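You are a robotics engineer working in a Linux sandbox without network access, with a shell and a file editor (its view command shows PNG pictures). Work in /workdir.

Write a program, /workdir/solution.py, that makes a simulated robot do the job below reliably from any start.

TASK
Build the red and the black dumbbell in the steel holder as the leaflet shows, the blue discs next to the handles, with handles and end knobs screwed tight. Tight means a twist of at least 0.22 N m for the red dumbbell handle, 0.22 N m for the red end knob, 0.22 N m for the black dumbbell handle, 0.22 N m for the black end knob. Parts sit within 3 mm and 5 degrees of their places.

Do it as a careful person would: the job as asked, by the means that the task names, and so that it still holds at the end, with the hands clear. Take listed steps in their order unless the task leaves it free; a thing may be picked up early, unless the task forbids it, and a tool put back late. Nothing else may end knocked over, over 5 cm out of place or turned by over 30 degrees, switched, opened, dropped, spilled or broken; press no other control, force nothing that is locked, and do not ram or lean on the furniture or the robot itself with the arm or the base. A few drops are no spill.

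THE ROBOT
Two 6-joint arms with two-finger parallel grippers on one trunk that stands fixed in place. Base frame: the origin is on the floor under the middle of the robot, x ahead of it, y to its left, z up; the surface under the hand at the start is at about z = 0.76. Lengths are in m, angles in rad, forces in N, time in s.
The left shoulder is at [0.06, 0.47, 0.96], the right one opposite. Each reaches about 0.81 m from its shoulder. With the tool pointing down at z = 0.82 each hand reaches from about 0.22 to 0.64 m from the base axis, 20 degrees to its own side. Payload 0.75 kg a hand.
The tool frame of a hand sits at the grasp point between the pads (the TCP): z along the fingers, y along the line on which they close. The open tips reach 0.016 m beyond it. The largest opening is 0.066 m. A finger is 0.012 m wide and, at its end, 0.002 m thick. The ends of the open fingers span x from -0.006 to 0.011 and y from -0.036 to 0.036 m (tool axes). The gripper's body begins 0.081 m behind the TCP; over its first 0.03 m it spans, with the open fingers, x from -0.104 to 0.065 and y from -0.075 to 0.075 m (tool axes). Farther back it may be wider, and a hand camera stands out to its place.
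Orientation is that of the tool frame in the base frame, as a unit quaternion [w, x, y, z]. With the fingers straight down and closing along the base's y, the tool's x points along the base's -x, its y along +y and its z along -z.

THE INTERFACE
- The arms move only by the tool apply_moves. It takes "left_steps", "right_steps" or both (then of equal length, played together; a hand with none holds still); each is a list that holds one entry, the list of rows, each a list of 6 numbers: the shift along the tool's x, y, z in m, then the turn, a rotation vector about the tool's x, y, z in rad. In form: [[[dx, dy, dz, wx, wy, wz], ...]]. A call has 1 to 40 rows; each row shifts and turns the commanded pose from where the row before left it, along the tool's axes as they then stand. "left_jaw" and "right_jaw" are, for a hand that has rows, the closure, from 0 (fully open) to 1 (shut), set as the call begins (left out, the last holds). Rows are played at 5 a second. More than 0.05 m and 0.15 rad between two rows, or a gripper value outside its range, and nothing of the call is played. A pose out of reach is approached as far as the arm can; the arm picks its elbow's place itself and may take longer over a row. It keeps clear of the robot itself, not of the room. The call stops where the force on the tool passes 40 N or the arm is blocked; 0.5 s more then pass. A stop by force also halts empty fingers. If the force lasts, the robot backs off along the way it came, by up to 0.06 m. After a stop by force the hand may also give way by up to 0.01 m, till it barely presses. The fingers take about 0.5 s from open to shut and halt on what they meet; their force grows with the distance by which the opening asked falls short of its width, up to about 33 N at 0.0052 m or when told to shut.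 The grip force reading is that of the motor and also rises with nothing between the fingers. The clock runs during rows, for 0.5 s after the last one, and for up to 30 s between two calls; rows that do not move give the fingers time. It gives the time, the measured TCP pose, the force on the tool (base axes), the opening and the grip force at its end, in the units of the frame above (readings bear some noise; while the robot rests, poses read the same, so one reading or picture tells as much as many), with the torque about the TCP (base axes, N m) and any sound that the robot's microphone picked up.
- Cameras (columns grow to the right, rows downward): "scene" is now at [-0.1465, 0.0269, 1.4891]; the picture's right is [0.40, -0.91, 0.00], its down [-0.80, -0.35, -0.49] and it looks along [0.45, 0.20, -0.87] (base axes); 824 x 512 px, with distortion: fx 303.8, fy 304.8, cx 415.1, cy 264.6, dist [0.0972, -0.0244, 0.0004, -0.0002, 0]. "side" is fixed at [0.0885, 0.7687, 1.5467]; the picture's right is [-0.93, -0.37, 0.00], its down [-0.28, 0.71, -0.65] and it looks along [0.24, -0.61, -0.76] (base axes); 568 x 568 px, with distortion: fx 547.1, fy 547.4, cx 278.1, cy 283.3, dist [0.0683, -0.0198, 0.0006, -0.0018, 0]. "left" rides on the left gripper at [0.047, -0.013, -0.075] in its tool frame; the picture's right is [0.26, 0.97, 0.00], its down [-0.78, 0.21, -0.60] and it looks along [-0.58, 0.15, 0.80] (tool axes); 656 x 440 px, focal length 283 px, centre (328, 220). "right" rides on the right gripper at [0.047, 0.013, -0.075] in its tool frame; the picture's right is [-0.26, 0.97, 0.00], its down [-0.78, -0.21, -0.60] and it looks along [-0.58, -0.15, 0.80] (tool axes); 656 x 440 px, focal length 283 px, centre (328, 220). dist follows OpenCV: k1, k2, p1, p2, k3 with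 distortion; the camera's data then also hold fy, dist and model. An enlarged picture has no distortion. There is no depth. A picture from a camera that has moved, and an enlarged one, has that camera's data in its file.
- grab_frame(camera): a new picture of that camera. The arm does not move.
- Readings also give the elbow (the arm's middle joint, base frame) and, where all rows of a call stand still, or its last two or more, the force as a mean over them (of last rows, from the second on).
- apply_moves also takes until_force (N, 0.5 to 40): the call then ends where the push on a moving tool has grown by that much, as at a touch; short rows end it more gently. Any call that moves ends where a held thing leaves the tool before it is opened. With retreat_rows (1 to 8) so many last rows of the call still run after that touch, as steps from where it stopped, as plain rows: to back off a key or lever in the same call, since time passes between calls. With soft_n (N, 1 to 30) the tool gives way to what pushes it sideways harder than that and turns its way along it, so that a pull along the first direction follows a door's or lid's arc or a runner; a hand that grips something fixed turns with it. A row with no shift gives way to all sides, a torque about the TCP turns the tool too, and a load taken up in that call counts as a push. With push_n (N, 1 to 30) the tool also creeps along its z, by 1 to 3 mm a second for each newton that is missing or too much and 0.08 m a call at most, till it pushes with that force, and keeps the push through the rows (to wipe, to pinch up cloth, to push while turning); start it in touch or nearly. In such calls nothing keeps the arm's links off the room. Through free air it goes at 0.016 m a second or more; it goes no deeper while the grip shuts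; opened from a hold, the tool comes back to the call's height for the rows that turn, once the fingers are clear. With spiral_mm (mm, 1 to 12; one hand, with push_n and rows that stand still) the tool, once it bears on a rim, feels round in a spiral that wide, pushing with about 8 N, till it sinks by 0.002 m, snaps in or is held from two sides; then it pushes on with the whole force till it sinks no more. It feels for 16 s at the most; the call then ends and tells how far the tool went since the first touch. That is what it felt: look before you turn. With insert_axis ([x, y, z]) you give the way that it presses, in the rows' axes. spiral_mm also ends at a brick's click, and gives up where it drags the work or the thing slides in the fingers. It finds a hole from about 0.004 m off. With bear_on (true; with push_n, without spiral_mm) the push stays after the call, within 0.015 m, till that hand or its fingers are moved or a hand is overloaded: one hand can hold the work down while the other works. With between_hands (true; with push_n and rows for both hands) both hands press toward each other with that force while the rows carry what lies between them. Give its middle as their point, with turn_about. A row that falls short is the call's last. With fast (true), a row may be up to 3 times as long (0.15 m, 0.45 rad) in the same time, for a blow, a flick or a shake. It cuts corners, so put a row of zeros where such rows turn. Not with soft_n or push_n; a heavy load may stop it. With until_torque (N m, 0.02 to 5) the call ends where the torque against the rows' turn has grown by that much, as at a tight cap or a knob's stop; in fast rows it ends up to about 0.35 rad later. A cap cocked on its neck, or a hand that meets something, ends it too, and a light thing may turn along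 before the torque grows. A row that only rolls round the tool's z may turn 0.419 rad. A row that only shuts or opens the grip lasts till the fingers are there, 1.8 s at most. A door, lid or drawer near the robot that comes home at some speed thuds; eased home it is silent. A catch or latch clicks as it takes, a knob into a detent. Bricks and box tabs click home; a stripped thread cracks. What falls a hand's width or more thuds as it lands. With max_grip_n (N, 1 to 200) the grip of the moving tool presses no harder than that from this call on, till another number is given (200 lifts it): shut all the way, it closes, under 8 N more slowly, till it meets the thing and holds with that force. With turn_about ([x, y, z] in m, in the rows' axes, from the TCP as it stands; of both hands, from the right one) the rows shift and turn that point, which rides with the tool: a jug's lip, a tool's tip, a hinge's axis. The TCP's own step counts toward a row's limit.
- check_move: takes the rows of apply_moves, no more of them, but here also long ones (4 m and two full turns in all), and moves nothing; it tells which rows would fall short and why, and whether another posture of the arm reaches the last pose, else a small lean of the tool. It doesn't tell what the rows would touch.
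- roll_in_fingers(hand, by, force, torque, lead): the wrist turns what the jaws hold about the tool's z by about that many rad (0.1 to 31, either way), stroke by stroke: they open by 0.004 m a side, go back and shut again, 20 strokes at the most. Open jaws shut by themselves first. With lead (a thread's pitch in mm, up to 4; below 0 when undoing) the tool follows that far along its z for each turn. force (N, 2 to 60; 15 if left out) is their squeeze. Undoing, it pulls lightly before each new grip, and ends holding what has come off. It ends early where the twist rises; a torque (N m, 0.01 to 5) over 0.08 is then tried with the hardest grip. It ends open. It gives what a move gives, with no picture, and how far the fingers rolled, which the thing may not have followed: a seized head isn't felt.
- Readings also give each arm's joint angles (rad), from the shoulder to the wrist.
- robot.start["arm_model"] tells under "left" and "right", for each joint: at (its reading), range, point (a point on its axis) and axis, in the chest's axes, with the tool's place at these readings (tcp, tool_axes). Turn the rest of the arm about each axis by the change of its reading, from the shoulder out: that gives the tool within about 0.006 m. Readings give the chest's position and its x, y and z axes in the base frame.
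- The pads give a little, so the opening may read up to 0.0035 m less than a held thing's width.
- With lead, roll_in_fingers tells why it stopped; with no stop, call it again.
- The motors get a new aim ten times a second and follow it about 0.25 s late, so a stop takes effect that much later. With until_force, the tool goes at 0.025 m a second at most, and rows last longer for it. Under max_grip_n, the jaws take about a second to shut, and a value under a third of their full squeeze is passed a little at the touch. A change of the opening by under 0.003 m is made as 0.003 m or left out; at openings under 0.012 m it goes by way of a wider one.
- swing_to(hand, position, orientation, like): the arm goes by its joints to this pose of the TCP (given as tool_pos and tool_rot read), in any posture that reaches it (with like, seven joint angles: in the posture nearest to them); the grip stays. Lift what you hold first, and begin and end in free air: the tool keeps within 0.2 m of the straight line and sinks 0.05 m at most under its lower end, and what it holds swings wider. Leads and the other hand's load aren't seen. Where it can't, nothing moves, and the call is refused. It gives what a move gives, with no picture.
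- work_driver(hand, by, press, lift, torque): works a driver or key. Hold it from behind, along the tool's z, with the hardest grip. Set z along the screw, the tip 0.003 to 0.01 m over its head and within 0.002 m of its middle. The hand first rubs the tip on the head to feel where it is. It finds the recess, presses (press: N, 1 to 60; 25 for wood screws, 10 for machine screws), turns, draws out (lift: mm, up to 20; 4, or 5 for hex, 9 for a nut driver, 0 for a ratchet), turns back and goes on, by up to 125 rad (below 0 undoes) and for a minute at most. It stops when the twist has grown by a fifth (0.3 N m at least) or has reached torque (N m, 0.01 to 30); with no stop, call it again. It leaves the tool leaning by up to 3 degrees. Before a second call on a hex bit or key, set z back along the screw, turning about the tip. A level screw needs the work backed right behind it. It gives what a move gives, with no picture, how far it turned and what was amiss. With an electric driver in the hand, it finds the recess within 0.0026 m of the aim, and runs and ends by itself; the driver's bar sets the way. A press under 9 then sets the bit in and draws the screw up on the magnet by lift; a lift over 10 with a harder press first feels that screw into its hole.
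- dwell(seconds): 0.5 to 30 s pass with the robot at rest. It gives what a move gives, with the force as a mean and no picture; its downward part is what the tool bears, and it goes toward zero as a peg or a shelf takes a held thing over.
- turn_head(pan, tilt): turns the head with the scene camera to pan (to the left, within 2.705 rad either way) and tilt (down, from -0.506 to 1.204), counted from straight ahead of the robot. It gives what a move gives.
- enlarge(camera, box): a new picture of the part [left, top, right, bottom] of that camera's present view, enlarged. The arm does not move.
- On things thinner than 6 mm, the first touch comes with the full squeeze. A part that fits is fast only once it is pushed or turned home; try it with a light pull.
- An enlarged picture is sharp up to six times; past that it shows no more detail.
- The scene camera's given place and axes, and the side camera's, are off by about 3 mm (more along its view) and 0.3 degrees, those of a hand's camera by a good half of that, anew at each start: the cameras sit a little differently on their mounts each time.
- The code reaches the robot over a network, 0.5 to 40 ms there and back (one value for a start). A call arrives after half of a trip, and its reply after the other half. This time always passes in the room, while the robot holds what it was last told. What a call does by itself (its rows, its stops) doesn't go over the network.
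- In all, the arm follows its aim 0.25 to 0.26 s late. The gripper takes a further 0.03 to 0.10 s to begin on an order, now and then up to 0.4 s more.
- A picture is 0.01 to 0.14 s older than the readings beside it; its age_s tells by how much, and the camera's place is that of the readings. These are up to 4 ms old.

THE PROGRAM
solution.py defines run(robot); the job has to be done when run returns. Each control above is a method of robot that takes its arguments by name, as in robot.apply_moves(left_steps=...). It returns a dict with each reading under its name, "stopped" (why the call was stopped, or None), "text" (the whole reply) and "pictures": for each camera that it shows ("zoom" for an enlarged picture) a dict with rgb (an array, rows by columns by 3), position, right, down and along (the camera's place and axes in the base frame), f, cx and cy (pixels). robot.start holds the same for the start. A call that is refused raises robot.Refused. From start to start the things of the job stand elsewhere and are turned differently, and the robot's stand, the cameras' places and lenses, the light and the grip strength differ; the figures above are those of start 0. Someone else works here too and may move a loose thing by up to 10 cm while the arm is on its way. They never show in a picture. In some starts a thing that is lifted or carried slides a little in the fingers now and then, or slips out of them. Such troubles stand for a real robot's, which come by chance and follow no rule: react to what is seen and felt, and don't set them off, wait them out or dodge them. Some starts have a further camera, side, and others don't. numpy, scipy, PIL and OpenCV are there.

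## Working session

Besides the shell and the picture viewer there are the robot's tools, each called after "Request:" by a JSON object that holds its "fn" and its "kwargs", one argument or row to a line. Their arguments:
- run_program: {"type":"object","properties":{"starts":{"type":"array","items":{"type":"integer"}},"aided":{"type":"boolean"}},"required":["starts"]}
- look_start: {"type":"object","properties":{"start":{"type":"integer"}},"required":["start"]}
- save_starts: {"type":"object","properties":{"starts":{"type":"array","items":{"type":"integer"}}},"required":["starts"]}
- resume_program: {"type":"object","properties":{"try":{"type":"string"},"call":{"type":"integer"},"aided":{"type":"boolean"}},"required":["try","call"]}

Start 0 reads:
clock: 0.0
left_tool_pos: [0.3171, 0.2736, 1.0991]
left_tool_rot: [-0.008, 0.002, 1.0, 0.006]
left_ft_force: [-1.0, 0.0, -0.2]
left_torque: [0.02, 0.03, -0.01]
left_finger_gap: 0.066
left_grasp_force: 0.0
left_joint angles: [0.653, -0.099, 0.0, 1.555, 0.0, 1.707, 0.649]
left_elbow: [0.0839, 0.452, 1.264]
right_tool_pos: [0.3492, -0.0355, 0.97]
right_tool_rot: [-0.007, -0.004, 1.0, -0.01]
right_ft_force: [-0.6, -0.1, 0.6]
right_torque: [0.02, -0.04, 0.0]
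right_finger_gap: 0.066
right_grasp_force: 0.1
right_joint angles: [0.984, 0.641, 0.0, 0.913, 0.002, 1.613, 0.976]
right_elbow: [0.186, -0.281, 1.1649]
chest position: [0.0001, 0.0, 0.96]
chest axes: [[1.0, -0.0004, 0.0], [0.0004, 1.0, 0.0], [0.0, 0.0, 1.0]]
head pan, tilt: [0.417, 1.054]
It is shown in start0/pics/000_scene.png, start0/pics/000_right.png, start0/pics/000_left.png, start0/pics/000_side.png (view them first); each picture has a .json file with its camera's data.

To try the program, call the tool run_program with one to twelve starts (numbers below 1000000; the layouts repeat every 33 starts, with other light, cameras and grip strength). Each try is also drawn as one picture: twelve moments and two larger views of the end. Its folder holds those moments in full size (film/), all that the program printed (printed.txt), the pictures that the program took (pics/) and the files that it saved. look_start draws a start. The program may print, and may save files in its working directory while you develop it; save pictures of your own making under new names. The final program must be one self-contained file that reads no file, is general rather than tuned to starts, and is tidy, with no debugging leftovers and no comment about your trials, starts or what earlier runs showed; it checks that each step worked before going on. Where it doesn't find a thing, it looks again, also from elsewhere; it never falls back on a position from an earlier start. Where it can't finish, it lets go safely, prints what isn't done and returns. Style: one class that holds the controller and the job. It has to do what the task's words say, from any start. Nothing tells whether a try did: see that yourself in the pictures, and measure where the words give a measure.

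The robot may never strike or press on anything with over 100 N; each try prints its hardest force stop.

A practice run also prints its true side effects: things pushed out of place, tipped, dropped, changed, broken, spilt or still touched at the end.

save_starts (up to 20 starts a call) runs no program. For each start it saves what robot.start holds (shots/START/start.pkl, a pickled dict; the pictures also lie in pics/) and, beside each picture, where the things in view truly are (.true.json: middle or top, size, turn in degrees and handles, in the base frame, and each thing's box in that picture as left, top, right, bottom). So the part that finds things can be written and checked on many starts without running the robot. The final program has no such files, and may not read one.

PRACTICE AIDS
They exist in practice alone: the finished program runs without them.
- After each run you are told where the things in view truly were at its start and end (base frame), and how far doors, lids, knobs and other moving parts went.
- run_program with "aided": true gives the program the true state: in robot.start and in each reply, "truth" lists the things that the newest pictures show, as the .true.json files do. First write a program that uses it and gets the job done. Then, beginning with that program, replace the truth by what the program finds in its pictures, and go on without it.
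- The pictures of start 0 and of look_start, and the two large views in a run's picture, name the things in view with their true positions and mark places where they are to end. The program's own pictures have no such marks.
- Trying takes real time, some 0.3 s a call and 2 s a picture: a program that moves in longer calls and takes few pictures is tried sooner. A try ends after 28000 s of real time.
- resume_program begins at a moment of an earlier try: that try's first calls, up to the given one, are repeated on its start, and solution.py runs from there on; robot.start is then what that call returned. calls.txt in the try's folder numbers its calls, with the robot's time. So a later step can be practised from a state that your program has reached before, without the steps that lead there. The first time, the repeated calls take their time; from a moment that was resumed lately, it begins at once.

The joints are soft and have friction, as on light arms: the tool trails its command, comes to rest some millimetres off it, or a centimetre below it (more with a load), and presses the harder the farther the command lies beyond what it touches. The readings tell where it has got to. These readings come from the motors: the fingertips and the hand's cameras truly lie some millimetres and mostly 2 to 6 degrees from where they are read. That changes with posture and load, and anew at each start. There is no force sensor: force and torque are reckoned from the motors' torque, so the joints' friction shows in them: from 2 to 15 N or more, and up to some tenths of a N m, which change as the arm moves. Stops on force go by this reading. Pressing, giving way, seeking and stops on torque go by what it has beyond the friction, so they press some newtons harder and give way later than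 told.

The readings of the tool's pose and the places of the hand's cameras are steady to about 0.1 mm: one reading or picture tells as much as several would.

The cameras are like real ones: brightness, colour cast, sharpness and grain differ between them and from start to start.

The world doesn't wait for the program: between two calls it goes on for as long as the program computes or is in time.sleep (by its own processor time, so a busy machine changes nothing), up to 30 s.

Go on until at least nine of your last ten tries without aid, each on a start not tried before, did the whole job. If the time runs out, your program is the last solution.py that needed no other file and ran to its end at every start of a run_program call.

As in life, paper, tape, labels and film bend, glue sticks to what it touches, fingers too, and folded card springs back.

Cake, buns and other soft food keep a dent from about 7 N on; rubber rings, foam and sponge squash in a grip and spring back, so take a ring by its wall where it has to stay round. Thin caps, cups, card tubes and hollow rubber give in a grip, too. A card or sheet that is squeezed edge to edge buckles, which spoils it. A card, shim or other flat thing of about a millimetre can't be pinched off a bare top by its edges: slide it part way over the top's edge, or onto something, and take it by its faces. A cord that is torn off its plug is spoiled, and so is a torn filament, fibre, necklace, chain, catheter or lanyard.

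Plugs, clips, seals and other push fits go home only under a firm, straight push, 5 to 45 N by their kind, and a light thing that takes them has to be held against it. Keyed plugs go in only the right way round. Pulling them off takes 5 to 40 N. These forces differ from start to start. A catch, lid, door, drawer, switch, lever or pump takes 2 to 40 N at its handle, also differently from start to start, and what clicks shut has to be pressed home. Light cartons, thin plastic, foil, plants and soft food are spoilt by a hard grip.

```bash
cd /workdir; ls -laR . | head -50; nproc; free -g; python3 -c "import numpy, scipy, cv2, PIL; print(numpy.__version__, scipy.__version__, cv2.__version__, PIL.__version__)"; python3 --version
```

```text
.:
total 16
drwxr-xr-x  4 agent agent 4096 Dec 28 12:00 .
drwxr-xr-x 22 root  root  4096 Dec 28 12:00 ..
drwxr-xr-x  2 agent agent 4096 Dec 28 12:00 pics
drwxr-xr-x  3 agent agent 4096 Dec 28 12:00 start0

./pics:
total 8
drwxr-xr-x 2 agent agent 4096 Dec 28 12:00 .
drwxr-xr-x 4 agent agent 4096 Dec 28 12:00 ..

./start0:
total 12
drwxr-xr-x 3 agent agent 4096 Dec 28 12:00 .
drwxr-xr-x 4 agent agent 4096 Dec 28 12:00 ..
drwxr-xr-x 2 agent agent 4096 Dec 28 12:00 pics

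./start0/pics:
total 2060
drwxr-xr-x 2 agent agent   4096 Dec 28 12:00 .
drwxr-xr-x 3 agent agent   4096 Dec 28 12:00 ..
-rw-r--r-- 1 agent agent    197 Jan  1  1970 000_left.json
-rw-r--r-- 1 agent agent 484611 Jan  1  1970 000_left.png
-rw-r--r-- 1 agent agent    199 Jan  1  1970 000_right.json
-rw-r--r-- 1 agent agent 376416 Jan  1  1970 000_right.png
-rw-r--r-- 1 agent agent    278 Jan  1  1970 000_scene.json
-rw-r--r-- 1 agent agent 666452 Jan  1  1970 000_scene.png
-rw-r--r-- 1 agent agent    278 Jan  1  1970 000_side.json
-rw-r--r-- 1 agent agent 548987 Jan  1  1970 000_side.png
2
               total        used        free      shared  buff/cache   available
Mem:               3           0           3           0           0           3
Swap:              0           0           0
2.3.5 1.16.1 4.12.0 12.3.0
Python 3.13.15
```

View /workdir/start0/pics/000_scene.png

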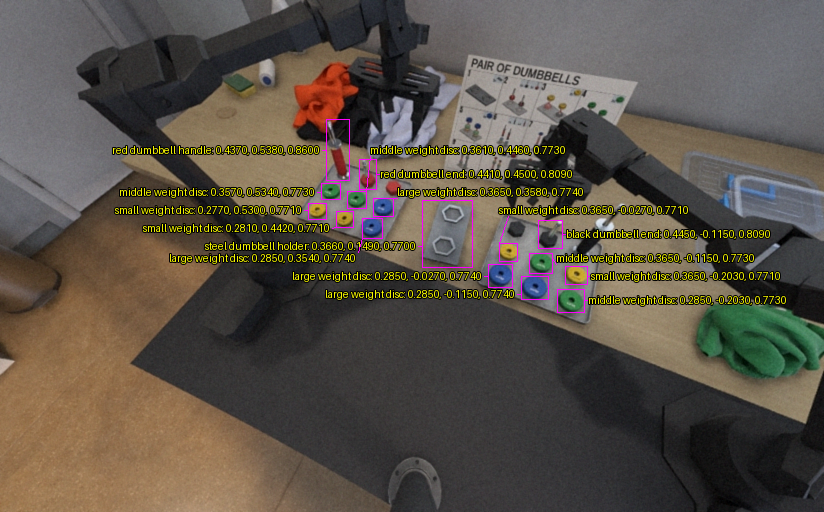

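View /workdir/start0/pics/000_right.png

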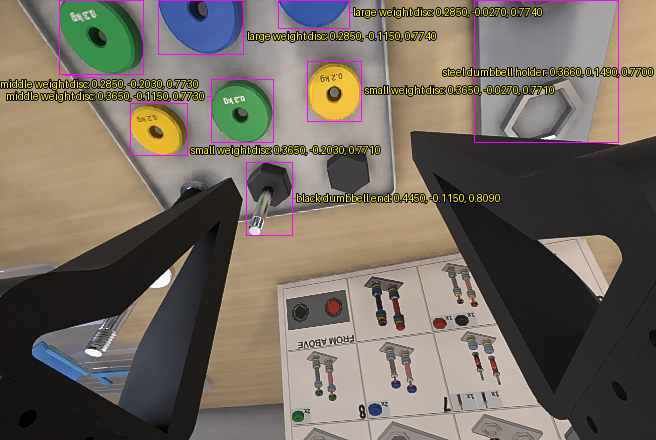

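View /workdir/start0/pics/000_left.png

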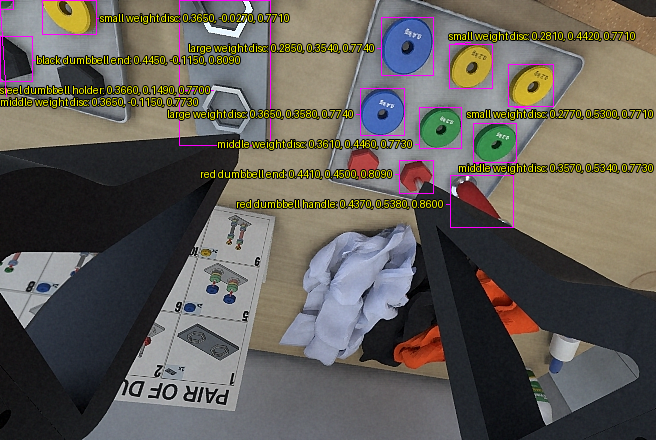

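View /workdir/start0/pics/000_side.png

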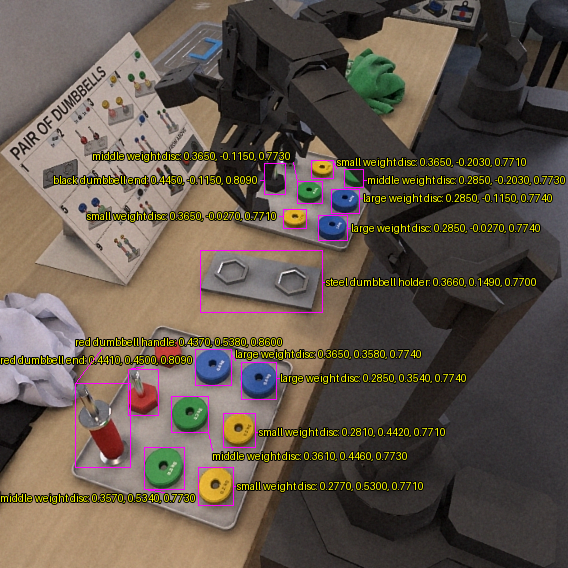

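Request:
{"fn": "save_starts", "kwargs": {
  "starts": [0,1,2,3,4,5,6,7,8,9,10,11,12,13,14,15,16,17,18,19]
}}

```text
shots/0: start.pkl, pics/000_scene.true.json, pics/000_right.true.json, pics/000_left.true.json, pics/000_side.true.json
shots/1: start.pkl, pics/000_scene.true.json, pics/000_right.true.json, pics/000_left.true.json, pics/000_side.true.json
shots/2: start.pkl, pics/000_scene.true.json, pics/000_right.true.json, pics/000_left.true.json, pics/000_side.true.json
shots/3: start.pkl, pics/000_scene.true.json, pics/000_right.true.json, pics/000_left.true.json, pics/000_side.true.json
shots/4: start.pkl, pics/000_scene.true.json, pics/000_right.true.json, pics/000_left.true.json, pics/000_side.true.json
shots/5: start.pkl, pics/000_scene.true.json, pics/000_right.true.json, pics/000_left.true.json, pics/000_side.true.json
shots/6: start.pkl, pics/000_scene.true.json, pics/000_right.true.json, pics/000_left.true.json, pics/000_side.true.json
shots/7: start.pkl, pics/000_scene.true.json, pics/000_right.true.json, pics/000_left.true.json, pics/000_side.true.json
shots/8: start.pkl, pics/000_scene.true.json, pics/000_right.true.json, pics/000_left.true.json, pics/000_side.true.json
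shots/9: start.pkl, pics/000_scene.true.json, pics/000_right.true.json, pics/000_left.true.json, pics/000_side.true.json
shots/10: start.pkl, pics/000_scene.true.json, pics/000_right.true.json, pics/000_left.true.json, pics/000_side.true.json
shots/11: start.pkl, pics/000_scene.true.json, pics/000_right.true.json, pics/000_left.true.json, pics/000_side.true.json
shots/12: start.pkl, pics/000_scene.true.json, pics/000_right.true.json, pics/000_left.true.json, pics/000_side.true.json
shots/13: start.pkl, pics/000_scene.true.json, pics/000_right.true.json, pics/000_left.true.json, pics/000_side.true.json
shots/14: start.pkl, pics/000_scene.true.json, pics/000_right.true.json, pics/000_left.true.json, pics/000_side.true.json
shots/15: start.pkl, pics/000_scene.true.json, pics/000_right.true.json, pics/000_left.true.json, pics/000_side.true.json
shots/16: start.pkl, pics/000_scene.true.json, pics/000_right.true.json, pics/000_left.true.json, pics/000_side.true.json
shots/17: start.pkl, pics/000_scene.true.json, pics/000_right.true.json, pics/000_left.true.json, pics/000_side.true.json
shots/18: start.pkl, pics/000_scene.true.json, pics/000_right.true.json, pics/000_left.true.json, pics/000_side.true.json
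shots/19: start.pkl, pics/000_scene.true.json, pics/000_right.true.json, pics/000_left.true.json, pics/000_side.true.json
```

```bash
cd /workdir; cat start0/pics/*.json
```

```text
{"position": [0.2708, 0.2603, 1.1741], "right": [-0.2525, 0.9674, 0.017], "down": [0.7857, 0.1947, 0.5871], "along": [0.5648, 0.1616, -0.8093], "f": 283.2, "cx": 328.0, "cy": 220.0, "age_s": 0.094}{"position": [0.3027, -0.0221, 1.0458], "right": [0.2482, 0.9684, -0.0228], "down": [0.7855, -0.1874, 0.5898], "along": [0.567, -0.1643, -0.8072], "f": 283.2, "cx": 328.0, "cy": 220.0, "age_s": 0.09}{"position": [-0.1465, 0.0269, 1.4891], "right": [0.4044, -0.9146, 0.0], "down": [-0.7954, -0.3518, -0.4935], "along": [0.4513, 0.1996, -0.8697], "f": 303.8, "cx": 415.1, "cy": 264.6, "fy": 304.8, "dist": [0.0972, -0.0244, 0.0004, -0.0002, 0], "model": "radial", "age_s": 0.102}{"position": [0.0885, 0.7687, 1.5467], "right": [-0.9303, -0.3668, 0.0], "down": [-0.2786, 0.7065, -0.6506], "along": [0.2386, -0.6052, -0.7594], "f": 547.1, "cx": 278.1, "cy": 283.3, "fy": 547.4, "dist": [0.0683, -0.0198, 0.0006, -0.0018, 0], "model": "radial", "age_s": 0.102}
```

Request:
{"fn": "save_starts", "kwargs": {
  "starts": [20,21,22,23,24,25,26,27,28,29,30,31,32]
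}}

```text
shots/20: start.pkl, pics/000_scene.true.json, pics/000_right.true.json, pics/000_left.true.json, pics/000_side.true.json
shots/21: start.pkl, pics/000_scene.true.json, pics/000_right.true.json, pics/000_left.true.json, pics/000_side.true.json
shots/22: start.pkl, pics/000_scene.true.json, pics/000_right.true.json, pics/000_left.true.json, pics/000_side.true.json
shots/23: start.pkl, pics/000_scene.true.json, pics/000_right.true.json, pics/000_left.true.json, pics/000_side.true.json
shots/24: start.pkl, pics/000_scene.true.json, pics/000_right.true.json, pics/000_left.true.json, pics/000_side.true.json
shots/25: start.pkl, pics/000_scene.true.json, pics/000_right.true.json, pics/000_left.true.json, pics/000_side.true.json
shots/26: start.pkl, pics/000_scene.true.json, pics/000_right.true.json, pics/000_left.true.json, pics/000_side.true.json
shots/27: start.pkl, pics/000_scene.true.json, pics/000_right.true.json, pics/000_left.true.json, pics/000_side.true.json
shots/28: start.pkl, pics/000_scene.true.json, pics/000_right.true.json, pics/000_left.true.json, pics/000_side.true.json
shots/29: start.pkl, pics/000_scene.true.json, pics/000_right.true.json, pics/000_left.true.json, pics/000_side.true.json
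shots/30: start.pkl, pics/000_scene.true.json, pics/000_right.true.json, pics/000_left.true.json, pics/000_side.true.json
shots/31: start.pkl, pics/000_scene.true.json, pics/000_right.true.json, pics/000_left.true.json, pics/000_side.true.json
shots/32: start.pkl, pics/000_scene.true.json, pics/000_right.true.json, pics/000_left.true.json, pics/000_side.true.json
```

```bash
cd /workdir; ls shots/0 shots/0/pics; cat shots/0/pics/000_scene.true.json; echo; cat shots/0/pics/000_side.true.json; python3 -c "
import pickle
s=pickle.load(open('shots/0/start.pkl','rb'))
for k,v in s.items():
    if k=='pictures':
        for c,p in v.items(): print(c,{a:(b.shape if hasattr(b,'shape') and b.ndim>1 else b) for a,b in p.items()})
    else: print(k,':',v)
"
```

```text
shots/0:
pics
start.pkl

shots/0/pics:
000_left.json
000_left.png
000_left.true.json
000_right.json
000_right.png
000_right.true.json
000_scene.json
000_scene.png
000_scene.true.json
000_side.json
000_side.png
000_side.true.json
{"time_s": 0.0, "things": [{"name": "steel dumbbell holder", "centre": [0.366, 0.149, 0.77], "size": [0.21, 0.1, 0.021], "yaw": 8.0, "tilt": 0, "foot_top_z": [0.76, 0.781], "box": [422, 200, 472, 267]}, {"name": "red dumbbell end", "centre": [0.441, 0.45, 0.809], "size": [0.042, 0.048, 0.089], "yaw": -87.0, "tilt": 0, "foot_top_z": [0.764, 0.853], "box": [359, 159, 376, 189]}, {"name": "small weight disc", "centre": [0.277, 0.53, 0.771], "size": [0.048, 0.047, 0.015], "yaw": -87.0, "tilt": 0, "foot_top_z": [0.764, 0.779], "box": [308, 203, 326, 219]}, {"name": "middle weight disc", "centre": [0.365, -0.115, 0.773], "size": [0.054, 0.053, 0.018], "yaw": -90.0, "tilt": 0, "foot_top_z": [0.764, 0.781], "box": [529, 253, 552, 273]}, {"name": "large weight disc", "centre": [0.365, 0.358, 0.774],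 "size": [0.058, 0.057, 0.02], "yaw": -87.0, "tilt": 0, "foot_top_z": [0.764, 0.784], "box": [373, 198, 393, 216]}, {"name": "large weight disc", "centre": [0.285, -0.027, 0.774], "size": [0.058, 0.057, 0.02], "yaw": -90.0, "tilt": 0, "foot_top_z": [0.764, 0.784], "box": [488, 264, 512, 287]}, {"name": "middle weight disc", "centre": [0.285, -0.203, 0.773], "size": [0.054, 0.053, 0.018], "yaw": -90.0, "tilt": 0, "foot_top_z": [0.764, 0.781], "box": [557, 289, 584, 312]}, {"name": "small weight disc", "centre": [0.281, 0.442, 0.771], "size": [0.048, 0.047, 0.015], "yaw": -87.0, "tilt": 0, "foot_top_z": [0.764, 0.779], "box": [336, 211, 353, 227]}, {"name": "black dumbbell end", "centre": [0.445, -0.115, 0.809], "size": [0.042, 0.048, 0.089], "yaw": -90.0, "tilt": 0, "foot_top_z": [0.764, 0.853], "box": [538, 220, 562, 248]}, {"name": "small weight disc", "centre": [0.365, -0.203, 0.771], "size": [0.048, 0.047, 0.015], "yaw": -90.0, "tilt": 0, "foot_top_z": [0.764, 0.779], "box": [565, 266, 587, 284]}, {"name": "middle weight disc", "centre": [0.361, 0.446, 0.773], "size": [0.054, 0.053, 0.018], "yaw": -87.0, "tilt": 0, "foot_top_z": [0.764, 0.781], "box": [347, 191, 366, 208]}, {"name": "large weight disc", "centre": [0.285, 0.354, 0.774], "size": [0.058, 0.057, 0.02], "yaw": -87.0, "tilt": 0, "foot_top_z": [0.764, 0.784], "box": [362, 218, 382, 238]}, {"name": "large weight disc", "centre": [0.285, -0.115, 0.774], "size": [0.058, 0.057, 0.02], "yaw": -90.0, "tilt": 0, "foot_top_z": [0.764, 0.784], "box": [521, 276, 548, 299]}, {"name": "middle weight disc", "centre": [0.357, 0.534, 0.773], "size": [0.054, 0.053, 0.018], "yaw": -87.0, "tilt": 0, "foot_top_z": [0.764, 0.781], "box": [321, 183, 340, 199]}, {"name": "small weight disc", "centre": [0.365, -0.027, 0.771], "size":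 [0.048, 0.047, 0.015], "yaw": -90.0, "tilt": 0, "foot_top_z": [0.764, 0.779], "box": [499, 243, 517, 261]}, {"name": "red dumbbell handle", "centre": [0.437, 0.538, 0.86], "size": [0.04, 0.04, 0.191], "yaw": -87.0, "tilt": 0, "foot_top_z": [0.764, 0.955], "box": [326, 119, 349, 180]}]}
{"time_s": 0.0, "things": [{"name": "steel dumbbell holder", "centre": [0.366, 0.149, 0.77], "size": [0.21, 0.1, 0.021], "yaw": 8.0, "tilt": 0, "foot_top_z": [0.76, 0.781], "box": [200, 250, 322, 312]}, {"name": "red dumbbell end", "centre": [0.441, 0.45, 0.809], "size": [0.042, 0.048, 0.089], "yaw": -87.0, "tilt": 0, "foot_top_z": [0.764, 0.853], "box": [128, 369, 158, 415]}, {"name": "small weight disc", "centre": [0.277, 0.53, 0.771], "size": [0.048, 0.047, 0.015], "yaw": -87.0, "tilt": 0, "foot_top_z": [0.764, 0.779], "box": [198, 467, 233, 505]}, {"name": "middle weight disc", "centre": [0.365, -0.115, 0.773], "size": [0.054, 0.053, 0.018], "yaw": -90.0, "tilt": 0, "foot_top_z": [0.764, 0.781], "box": [297, 181, 322, 203]}, {"name": "large weight disc", "centre": [0.365, 0.358, 0.774], "size": [0.058, 0.057, 0.02], "yaw": -87.0, "tilt": 0, "foot_top_z": [0.764, 0.784], "box": [195, 349, 231, 385]}, {"name": "large weight disc", "centre": [0.285, -0.027, 0.774], "size": [0.058, 0.057, 0.02], "yaw": -90.0, "tilt": 0, "foot_top_z": [0.764, 0.784], "box": [318, 215, 347, 240]}, {"name": "middle weight disc", "centre": [0.285, -0.203, 0.773], "size": [0.054, 0.053, 0.018], "yaw": -90.0, "tilt": 0, "foot_top_z": [0.764, 0.781], "box": [344, 169, 363, 187]}, {"name": "small weight disc", "centre": [0.281, 0.442, 0.771], "size": [0.048, 0.047, 0.015], "yaw": -87.0, "tilt": 0, "foot_top_z": [0.764, 0.779], "box": [223, 413, 255, 447]}, {"name": "black dumbbell end", "centre": [0.445, -0.115,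 0.809], "size": [0.042, 0.048, 0.089], "yaw": -90.0, "tilt": 0, "foot_top_z": [0.764, 0.853], "box": [264, 163, 285, 194]}, {"name": "small weight disc", "centre": [0.365, -0.203, 0.771], "size": [0.048, 0.047, 0.015], "yaw": -90.0, "tilt": 0, "foot_top_z": [0.764, 0.779], "box": [311, 160, 333, 178]}, {"name": "middle weight disc", "centre": [0.361, 0.446, 0.773], "size": [0.054, 0.053, 0.018], "yaw": -87.0, "tilt": 0, "foot_top_z": [0.764, 0.781], "box": [171, 396, 208, 432]}, {"name": "large weight disc", "centre": [0.285, 0.354, 0.774], "size": [0.058, 0.057, 0.02], "yaw": -87.0, "tilt": 0, "foot_top_z": [0.764, 0.784], "box": [241, 362, 276, 399]}, {"name": "large weight disc", "centre": [0.285, -0.115, 0.774], "size": [0.058, 0.057, 0.02], "yaw": -90.0, "tilt": 0, "foot_top_z": [0.764, 0.784], "box": [331, 189, 359, 213]}, {"name": "middle weight disc", "centre": [0.357, 0.534, 0.773], "size": [0.054, 0.053, 0.018], "yaw": -87.0, "tilt": 0, "foot_top_z": [0.764, 0.781], "box": [144, 447, 184, 489]}, {"name": "small weight disc", "centre": [0.365, -0.027, 0.771], "size": [0.048, 0.047, 0.015], "yaw": -90.0, "tilt": 0, "foot_top_z": [0.764, 0.779], "box": [283, 209, 306, 228]}, {"name": "red dumbbell handle", "centre": [0.437, 0.538, 0.86], "size": [0.04, 0.04, 0.191], "yaw": -87.0, "tilt": 0, "foot_top_z": [0.764, 0.955], "box": [75, 383, 130, 467]}]}stopped : None
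text : clock: 0.0
left_tool_pos: [0.3171, 0.2736, 1.0991]
left_tool_rot: [-0.008, 0.002, 1.0, 0.006]
left_ft_force: [-1.0, 0.0, -0.2]
left_torque: [0.02, 0.03, -0.01]
left_finger_gap: 0.066
left_grasp_force: 0.0
left_joint angles: [0.653, -0.099, 0.0, 1.555, 0.0, 1.707, 0.649]
left_elbow: [0.0839, 0.452, 1.264]
right_tool_pos: [0.3492, -0.0355, 0.97]
right_tool_rot: [-0.007, -0.004, 1.0, -0.01]
right_ft_force: [-0.6, -0.1, 0.6]
right_torque: [0.02, -0.04, 0.0]
right_finger_gap: 0.066
right_grasp_force: 0.1
right_joint angles: [0.984, 0.641, 0.0, 0.913, 0.002, 1.613, 0.976]
right_elbow: [0.186, -0.281, 1.1649]
chest position: [0.0001, 0.0, 0.96]
chest axes: [[1.0, -0.0004, 0.0], [0.0004, 1.0, 0.0], [0.0, 0.0, 1.0]]
head pan, tilt: [0.417, 1.054]
clock : 0.0
left_tool_pos : [0.3171, 0.2736, 1.0991]
left_tool_rot : [-0.008, 0.002, 1.0, 0.006]
left_ft_force : [-1.0, 0.0, -0.2]
left_torque : [0.02, 0.03, -0.01]
left_finger_gap : 0.066
left_grasp_force : 0.0
left_joint angles : [0.653, -0.099, 0.0, 1.555, 0.0, 1.707, 0.649]
left_elbow : [0.0839, 0.452, 1.264]
right_tool_pos : [0.3492, -0.0355, 0.97]
right_tool_rot : [-0.007, -0.004, 1.0, -0.01]
right_ft_force : [-0.6, -0.1, 0.6]
right_torque : [0.02, -0.04, 0.0]
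right_finger_gap : 0.066
right_grasp_force : 0.1
right_joint angles : [0.984, 0.641, 0.0, 0.913, 0.002, 1.613, 0.976]
right_elbow : [0.186, -0.281, 1.1649]
chest position : [0.0001, 0.0, 0.96]
chest axes : [[1.0, -0.0004, 0.0], [0.0004, 1.0, 0.0], [0.0, 0.0, 1.0]]
head pan, tilt : [0.417, 1.054]
scene {'position': array([-0.1465,  0.0269,  1.4891]), 'right': array([ 0.4044, -0.9146,  0.    ]), 'down': array([-0.7954, -0.3518, -0.4935]), 'along': array([ 0.4513,  0.1996, -0.8697]), 'f': 303.8, 'cx': 415.1, 'cy': 264.6, 'fy': 304.8, 'dist': array([ 0.0972, -0.0244,  0.0004, -0.0002,  0.    ]), 'model': 'radial', 'age_s': 0.102, 'rgb': (512, 824, 3)}
right {'position': array([ 0.3027, -0.0221,  1.0458]), 'right': array([ 0.2482,  0.9684, -0.0228]), 'down': array([ 0.7855, -0.1874,  0.5898]), 'along': array([ 0.567 , -0.1643, -0.8072]), 'f': 283.2, 'cx': 328.0, 'cy': 220.0, 'age_s': 0.09, 'rgb': (440, 656, 3)}
left {'position': array([0.2708, 0.2603, 1.1741]), 'right': array([-0.2525,  0.9674,  0.017 ]), 'down': array([0.7857, 0.1947, 0.5871]), 'along': array([ 0.5648,  0.1616, -0.8093]), 'f': 283.2, 'cx': 328.0, 'cy': 220.0, 'age_s': 0.094, 'rgb': (440, 656, 3)}
side {'position': array([0.0885, 0.7687, 1.5467]), 'right': array([-0.9303, -0.3668,  0.    ]), 'down': array([-0.2786,  0.7065, -0.6506]), 'along': array([ 0.2386, -0.6052, -0.7594]), 'f': 547.1, 'cx': 278.1, 'cy': 283.3, 'fy': 547.4, 'dist': array([ 0.0683, -0.0198,  0.0006, -0.0018,  0.    ]), 'model': 'radial', 'age_s': 0.102, 'rgb': (568, 568, 3)}
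arm_model : {'left': {'at': [0.65258, -0.09966, 0.00017, 1.55596, 0.00017, 1.70658, 0.64856], 'range': [[-3.05433, 3.05433], [-1.81514, 1.22173], [0.0, 0.0], [0.03491, 3.10669], [-3.05433, 3.05433], [-1.8326, 2.19911], [-3.05433, 3.05433]], 'point': [[0.06, 0.47, -0.048], [0.06, 0.47, 0.0], [0.06, 0.47, 0.0], [0.0834, 0.4521, 0.3044], [0.2412, 0.3315, 0.3273], [0.3202, 0.2711, 0.3387], [0.3184, 0.2725, 0.234]], 'axis': [[0.0, 0.0, -1.0], [0.6073, 0.7945, 0.0], [0.0, 0.0, 0.0], [0.6073, 0.7945, 0.0], [-0.7893, 0.6033, -0.1143], [0.6073, 0.7945, -0.0001], [0.0169, -0.0128, 0.9998]], 'slides': [False, False, False, False, False, False, False], 'tcp': [0.3169, 0.2737, 0.139], 'tool_axes': [[-0.9999, 0.0032, 0.0162], [0.0034, 0.9999, 0.0127], [-0.0161, 0.0128, -0.9998]]}, 'right': {'at': [0.98367, 0.64141, 0.0, 0.91333, 0.00105, 1.61268, 0.97512], 'range': [[-3.05433, 3.05433], [-1.81514, 1.22173], [0.0, 0.0], [0.03491, 3.10669], [-3.05433, 3.05433], [-1.8326, 2.19911], [-3.05433, 3.05433]], 'point': [[0.06, -0.47, -0.0481], [0.06, -0.47, 0.0], [0.06, -0.47, 0.0], [0.1859, -0.2808, 0.2048], [0.2967, -0.1144, 0.2079], [0.3521, -0.0311, 0.2095], [0.3505, -0.0333, 0.1048]], 'axis': [[0.0, 0.0, 1.0], [-0.8325, 0.554, 0.0], [0.0, 0.0, 0.0], [-0.8325, 0.554, 0.0], [0.5539, 0.8324, 0.016], [-0.8325, 0.554, 0.001], [-0.0152, -0.021, -0.9997]], 'slides': [False, False, False, False, False, False, False], 'tcp': [0.3491, -0.0353, 0.0099], 'tool_axes': [[-0.9999, -0.0077, 0.0145], [-0.008, 0.9998, -0.0209], [-0.0144, -0.021, -0.9997]]}}
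```

```bash
cd /workdir; mkdir -p dev; cat > dev/montage.py <<'EOF'
import sys, cv2, numpy as np
def montage(files, out, cols, w=None, labels=None):
    ims=[cv2.imread(f) for f in files]
    if w:
        ims=[cv2.resize(i,(w,int(i.shape[0]*w/i.shape[1])),interpolation=cv2.INTER_AREA if w<i.shape[1] else cv2.INTER_CUBIC) for i in ims]
    H=max(i.shape[0] for i in ims); W=max(i.shape[1] for i in ims)
    rows=(len(ims)+cols-1)//cols
    M=np.zeros((rows*H,cols*W,3),np.uint8)
    for k,i in enumerate(ims):
        r,c=divmod(k,cols); M[r*H:r*H+i.shape[0],c*W:c*W+i.shape[1]]=i
        cv2.putText(M,(labels[k] if labels else files[k][-28:]),(c*W+3,r*H+14),0,0.45,(0,255,255),1)
    cv2.imwrite(out,M)
if __name__=='__main__':
    montage(sys.argv[4:],sys.argv[1],int(sys.argv[2]),int(sys.argv[3]) or None)
EOF
python3 dev/montage.py dev/m1.png 3 660 shots/{1,2,3,4,5,6,7,8,9}/pics/000_scene.png
python3 - <<'EOF'
import json,glob,pickle
for s in range(33):
    th={}
    for f in glob.glob(f'shots/{s}/pics/*.true.json'):
        for t in json.load(open(f))['things']:
            th[(t['name'],tuple(t['centre']))]=t
    st=pickle.load(open(f'shots/{s}/start.pkl','rb'))
    print(s, list(st['pictures']), len(th), 'sh', st['arm_model']['left']['point'][1], st['chest position'], st['head pan, tilt'], st['pictures']['scene']['position'])
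    for k,t in sorted(th.items()):
        if 'disc' not in t['name']: print('    ',t['name'],t['centre'],t['size'],t['yaw'],t['foot_top_z']) if s<4 or 'holder' in t['name'] else None
EOF
```

```text
0 ['scene', 'right', 'left', 'side'] 16 sh [0.06, 0.47, 0.0] [0.0001, 0.0, 0.96] [0.417, 1.054] [-0.1465  0.0269  1.4891]
     black dumbbell end [0.445, -0.115, 0.809] [0.042, 0.048, 0.089] -90.0 [0.764, 0.853]
     red dumbbell end [0.441, 0.45, 0.809] [0.042, 0.048, 0.089] -87.0 [0.764, 0.853]
     red dumbbell handle [0.437, 0.538, 0.86] [0.04, 0.04, 0.191] -87.0 [0.764, 0.955]
     steel dumbbell holder [0.366, 0.149, 0.77] [0.21, 0.1, 0.021] 8.0 [0.76, 0.781]
1 ['scene', 'right', 'left', 'side'] 16 sh [0.06, 0.47, 0.0] [-0.0001, -0.0001, 0.96] [0.068, 0.927] [-0.1332  0.005   1.498 ]
     black dumbbell end [0.445, -0.115, 0.809] [0.042, 0.048, 0.089] -90.0 [0.764, 0.853]
     red dumbbell end [0.445, 0.435, 0.809] [0.042, 0.048, 0.089] -90.0 [0.764, 0.853]
     red dumbbell handle [0.445, 0.523, 0.86] [0.04, 0.04, 0.191] -90.0 [0.764, 0.955]
     steel dumbbell holder [0.352, 0.156, 0.77] [0.21, 0.1, 0.021] 150.0 [0.76, 0.781]
2 ['scene', 'right', 'left', 'side'] 16 sh [0.06, 0.47, 0.0] [0.0001, 0.0, 0.9602] [0.297, 0.951] [-0.1375  0.0213  1.4963]
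     black dumbbell end [0.451, -0.138, 0.809] [0.042, 0.048, 0.089] -1.0 [0.764, 0.853]
     red dumbbell end [0.442, 0.43, 0.809] [0.042, 0.048, 0.089] -94.0 [0.764, 0.853]
     red dumbbell handle [0.448, 0.517, 0.86] [0.04, 0.04, 0.191] -94.0 [0.764, 0.955]
     steel dumbbell holder [0.393, 0.188, 0.77] [0.21, 0.1, 0.021] -19.0 [0.76, 0.781]
3 ['scene', 'right', 'left', 'side'] 16 sh [0.06, 0.47, 0.0] [0.0, 0.0, 0.9601] [0.089, 0.784] [-0.1259  0.0073  1.5093]
     black dumbbell end [0.495, -0.115, 0.809] [0.042, 0.048, 0.089] -90.0 [0.764, 0.853]
     red dumbbell end [0.494, 0.459, 0.809] [0.042, 0.048, 0.089] -93.0 [0.764, 0.853]
     red dumbbell handle [0.499, 0.547, 0.86] [0.04, 0.04, 0.191] -93.0 [0.764, 0.955]
     steel dumbbell holder [0.438, 0.164, 0.77] [0.21, 0.1, 0.021] 40.0 [0.76, 0.781]
4 ['scene', 'right', 'left', 'side'] 16 sh [0.06, 0.47, 0.0] [-0.0, 0.0, 0.96] [-0.22, 0.927] [-0.1348 -0.016   1.498 ]
     steel dumbbell holder [0.386, -0.136, 0.77] [0.21, 0.1, 0.021] -150.0 [0.76, 0.781]
5 ['scene', 'right', 'left', 'side'] 16 sh [0.06, 0.47, 0.0] [0.0001, 0.0001, 0.96] [-0.01, 0.805] [-1.2660e-01 -8.0000e-04  1.5075e+00]
     steel dumbbell holder [0.328, -0.144, 0.77] [0.21, 0.1, 0.021] -81.0 [0.76, 0.781]
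6 ['scene', 'right', 'left', 'side'] 16 sh [0.06, 0.47, 0.0] [0.0001, -0.0001, 0.96] [0.424, 0.862] [-0.1362  0.032   1.503 ]
     steel dumbbell holder [0.352, 0.154, 0.77] [0.21, 0.1, 0.021] 161.0 [0.76, 0.781]
7 ['scene', 'right', 'left', 'side'] 16 sh [0.06, 0.47, 0.0] [-0.0001, -0.0001, 0.9601] [0.328, 0.958] [-0.1386  0.0233  1.4958]
     steel dumbbell holder [0.409, 0.153, 0.77] [0.21, 0.1, 0.021] -98.0 [0.76, 0.781]
8 ['scene', 'right', 'left', 'side'] 16 sh [0.06, 0.47, 0.0] [0.0, 0.0001, 0.96] [0.431, 1.052] [-0.1467  0.0278  1.4892]
     steel dumbbell holder [0.365, 0.155, 0.77] [0.21, 0.1, 0.021] 137.0 [0.76, 0.781]
9 ['scene', 'right', 'left', 'side'] 16 sh [0.06, 0.47, 0.0] [0.0001, -0.0, 0.9598] [0.056, 0.915] [-0.1323  0.0042  1.499 ]
     steel dumbbell holder [0.345, 0.17, 0.77] [0.21, 0.1, 0.021] -161.0 [0.76, 0.781]
10 ['scene', 'right', 'left', 'side'] 16 sh [0.06, 0.47, 0.0] [0.0002, 0.0, 0.9599] [0.063, 0.735] [-0.1236  0.0054  1.5132]
     steel dumbbell holder [0.397, 0.156, 0.77] [0.21, 0.1, 0.021] 84.0 [0.76, 0.781]
11 ['scene', 'right', 'left', 'side'] 16 sh [0.06, 0.47, 0.0] [-0.0, 0.0001, 0.9601] [-0.288, 0.773] [-0.1285 -0.0233  1.51  ]
     steel dumbbell holder [0.328, -0.139, 0.77] [0.21, 0.1, 0.021] 86.0 [0.76, 0.781]
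12 ['scene', 'right', 'left', 'side'] 16 sh [0.06, 0.47, 0.0] [0.0, -0.0001, 0.96] [0.117, 0.895] [-0.1317  0.0089  1.5003]
     steel dumbbell holder [0.341, 0.093, 0.77] [0.21, 0.1, 0.021] 160.0 [0.76, 0.781]
13 ['scene', 'right', 'left', 'side'] 16 sh [0.06, 0.47, 0.0] [0.0001, -0.0003, 0.96] [0.133, 0.86] [-0.13    0.0103  1.5031]
     steel dumbbell holder [0.381, 0.216, 0.77] [0.21, 0.1, 0.021] -75.0 [0.76, 0.781]
14 ['scene', 'right', 'left', 'side'] 16 sh [0.06, 0.47, 0.0] [-0.0, -0.0001, 0.96] [0.169, 1.056] [-0.1419  0.0111  1.489 ]
     steel dumbbell holder [0.375, 0.164, 0.77] [0.21, 0.1, 0.021] 53.0 [0.76, 0.781]
15 ['scene', 'right', 'left', 'side'] 16 sh [0.06, 0.47, 0.0] [-0.0002, -0.0, 0.9602] [0.099, 0.92] [-0.1329  0.0074  1.4986]
     steel dumbbell holder [0.413, 0.158, 0.77] [0.21, 0.1, 0.021] 96.0 [0.76, 0.781]
16 ['scene', 'right', 'left', 'side'] 16 sh [0.06, 0.47, 0.0] [0.0, 0.0, 0.9601] [0.351, 0.902] [-0.1362  0.026   1.4999]
     steel dumbbell holder [0.415, 0.135, 0.77] [0.21, 0.1, 0.021] 9.0 [0.76, 0.781]
17 ['scene', 'right', 'left', 'side'] 16 sh [0.06, 0.47, 0.0] [-0.0001, -0.0001, 0.96] [0.44, 0.864] [-0.1369  0.033   1.5028]
     steel dumbbell holder [0.401, 0.21, 0.77] [0.21, 0.1, 0.021] -166.0 [0.76, 0.781]
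18 ['scene', 'right', 'left', 'side'] 16 sh [0.06, 0.47, 0.0] [-0.0001, 0.0001, 0.9601] [0.332, 0.979] [-0.1399  0.0231  1.4943]
     steel dumbbell holder [0.404, 0.143, 0.77] [0.21, 0.1, 0.021] 10.0 [0.76, 0.781]
19 ['scene', 'right', 'left', 'side'] 16 sh [0.06, 0.47, 0.0] [0.0003, 0.0001, 0.96] [0.164, 0.867] [-0.1308  0.0128  1.5025]
     steel dumbbell holder [0.459, 0.186, 0.77] [0.21, 0.1, 0.021] 152.0 [0.76, 0.781]
20 ['scene', 'right', 'left', 'side'] 16 sh [0.06, 0.47, 0.0] [0.0001, -0.0001, 0.9599] [0.295, 0.836] [-0.1315  0.0229  1.505 ]
     steel dumbbell holder [0.378, 0.152, 0.77] [0.21, 0.1, 0.021] -100.0 [0.76, 0.781]
21 ['scene', 'right', 'left', 'side'] 16 sh [0.06, 0.47, 0.0] [0.0, -0.0001, 0.96] [0.164, 0.796] [-0.1273  0.0131  1.5081]
     steel dumbbell holder [0.403, 0.233, 0.77] [0.21, 0.1, 0.021] -105.0 [0.76, 0.781]
22 ['scene', 'right', 'left', 'side'] 16 sh [0.06, 0.47, 0.0] [-0.0, -0.0, 0.9598] [0.119, 0.99] [-0.1372  0.0083  1.4936]
     steel dumbbell holder [0.335, 0.154, 0.77] [0.21, 0.1, 0.021] -91.0 [0.76, 0.781]
23 ['scene', 'right', 'left', 'side'] 16 sh [0.06, 0.47, 0.0] [0.0001, -0.0002, 0.96] [0.335, 0.955] [-0.1386  0.0239  1.4961]
     steel dumbbell holder [0.403, 0.174, 0.77] [0.21, 0.1, 0.021] -114.0 [0.76, 0.781]
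24 ['scene', 'right', 'left', 'side'] 16 sh [0.06, 0.47, 0.0] [-0.0001, 0.0, 0.9601] [0.136, 1.052] [-0.1413  0.009   1.4891]
     steel dumbbell holder [0.378, 0.146, 0.77] [0.21, 0.1, 0.021] -27.0 [0.76, 0.781]
25 ['scene', 'right', 'left', 'side'] 16 sh [0.06, 0.47, 0.0] [0.0, 0.0, 0.9601] [-0.227, 0.908] [-0.1339 -0.017   1.4994]
     steel dumbbell holder [0.41, -0.169, 0.77] [0.21, 0.1, 0.021] 13.0 [0.76, 0.781]
26 ['scene', 'right', 'left', 'side'] 16 sh [0.06, 0.47, 0.0] [-0.0, 0.0001, 0.96] [0.312, 0.838] [-0.1321  0.0243  1.5048]
     steel dumbbell holder [0.451, 0.169, 0.77] [0.21, 0.1, 0.021] 165.0 [0.76, 0.781]
27 ['scene', 'right', 'left', 'side'] 16 sh [0.06, 0.47, 0.0] [0.0001, 0.0001, 0.9599] [0.37, 0.951] [-0.1393  0.0263  1.4963]
     steel dumbbell holder [0.44, 0.147, 0.77] [0.21, 0.1, 0.021] -29.0 [0.76, 0.781]
28 ['scene', 'right', 'left', 'side'] 16 sh [0.06, 0.47, 0.0] [-0.0001, 0.0, 0.96] [0.087, 1.052] [-0.1409  0.0058  1.4892]
     steel dumbbell holder [0.403, 0.257, 0.77] [0.21, 0.1, 0.021] 171.0 [0.76, 0.781]
29 ['scene', 'right', 'left', 'side'] 16 sh [0.06, 0.47, 0.0] [-0.0002, -0.0, 0.9602] [-0.054, 0.826] [-0.1277 -0.0043  1.5058]
     steel dumbbell holder [0.349, -0.149, 0.77] [0.21, 0.1, 0.021] 65.0 [0.76, 0.781]
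30 ['scene', 'right', 'left', 'side'] 16 sh [0.06, 0.47, 0.0] [-0.0001, -0.0002, 0.9601] [-0.267, 0.803] [-0.1293 -0.0213  1.5076]
     steel dumbbell holder [0.37, -0.126, 0.77] [0.21, 0.1, 0.021] 150.0 [0.76, 0.781]
31 ['scene', 'right', 'left', 'side'] 16 sh [0.06, 0.47, 0.0] [0.0, 0.0, 0.96] [0.239, 0.831] [-0.1301  0.0188  1.5054]
     steel dumbbell holder [0.412, 0.189, 0.77] [0.21, 0.1, 0.021] 168.0 [0.76, 0.781]
32 ['scene', 'right', 'left', 'side'] 16 sh [0.06, 0.47, 0.0] [0.0001, 0.0001, 0.9599] [0.305, 0.976] [-0.1391  0.0215  1.4945]
     steel dumbbell holder [0.352, 0.172, 0.77] [0.21, 0.1, 0.021] 144.0 [0.76, 0.781]
```

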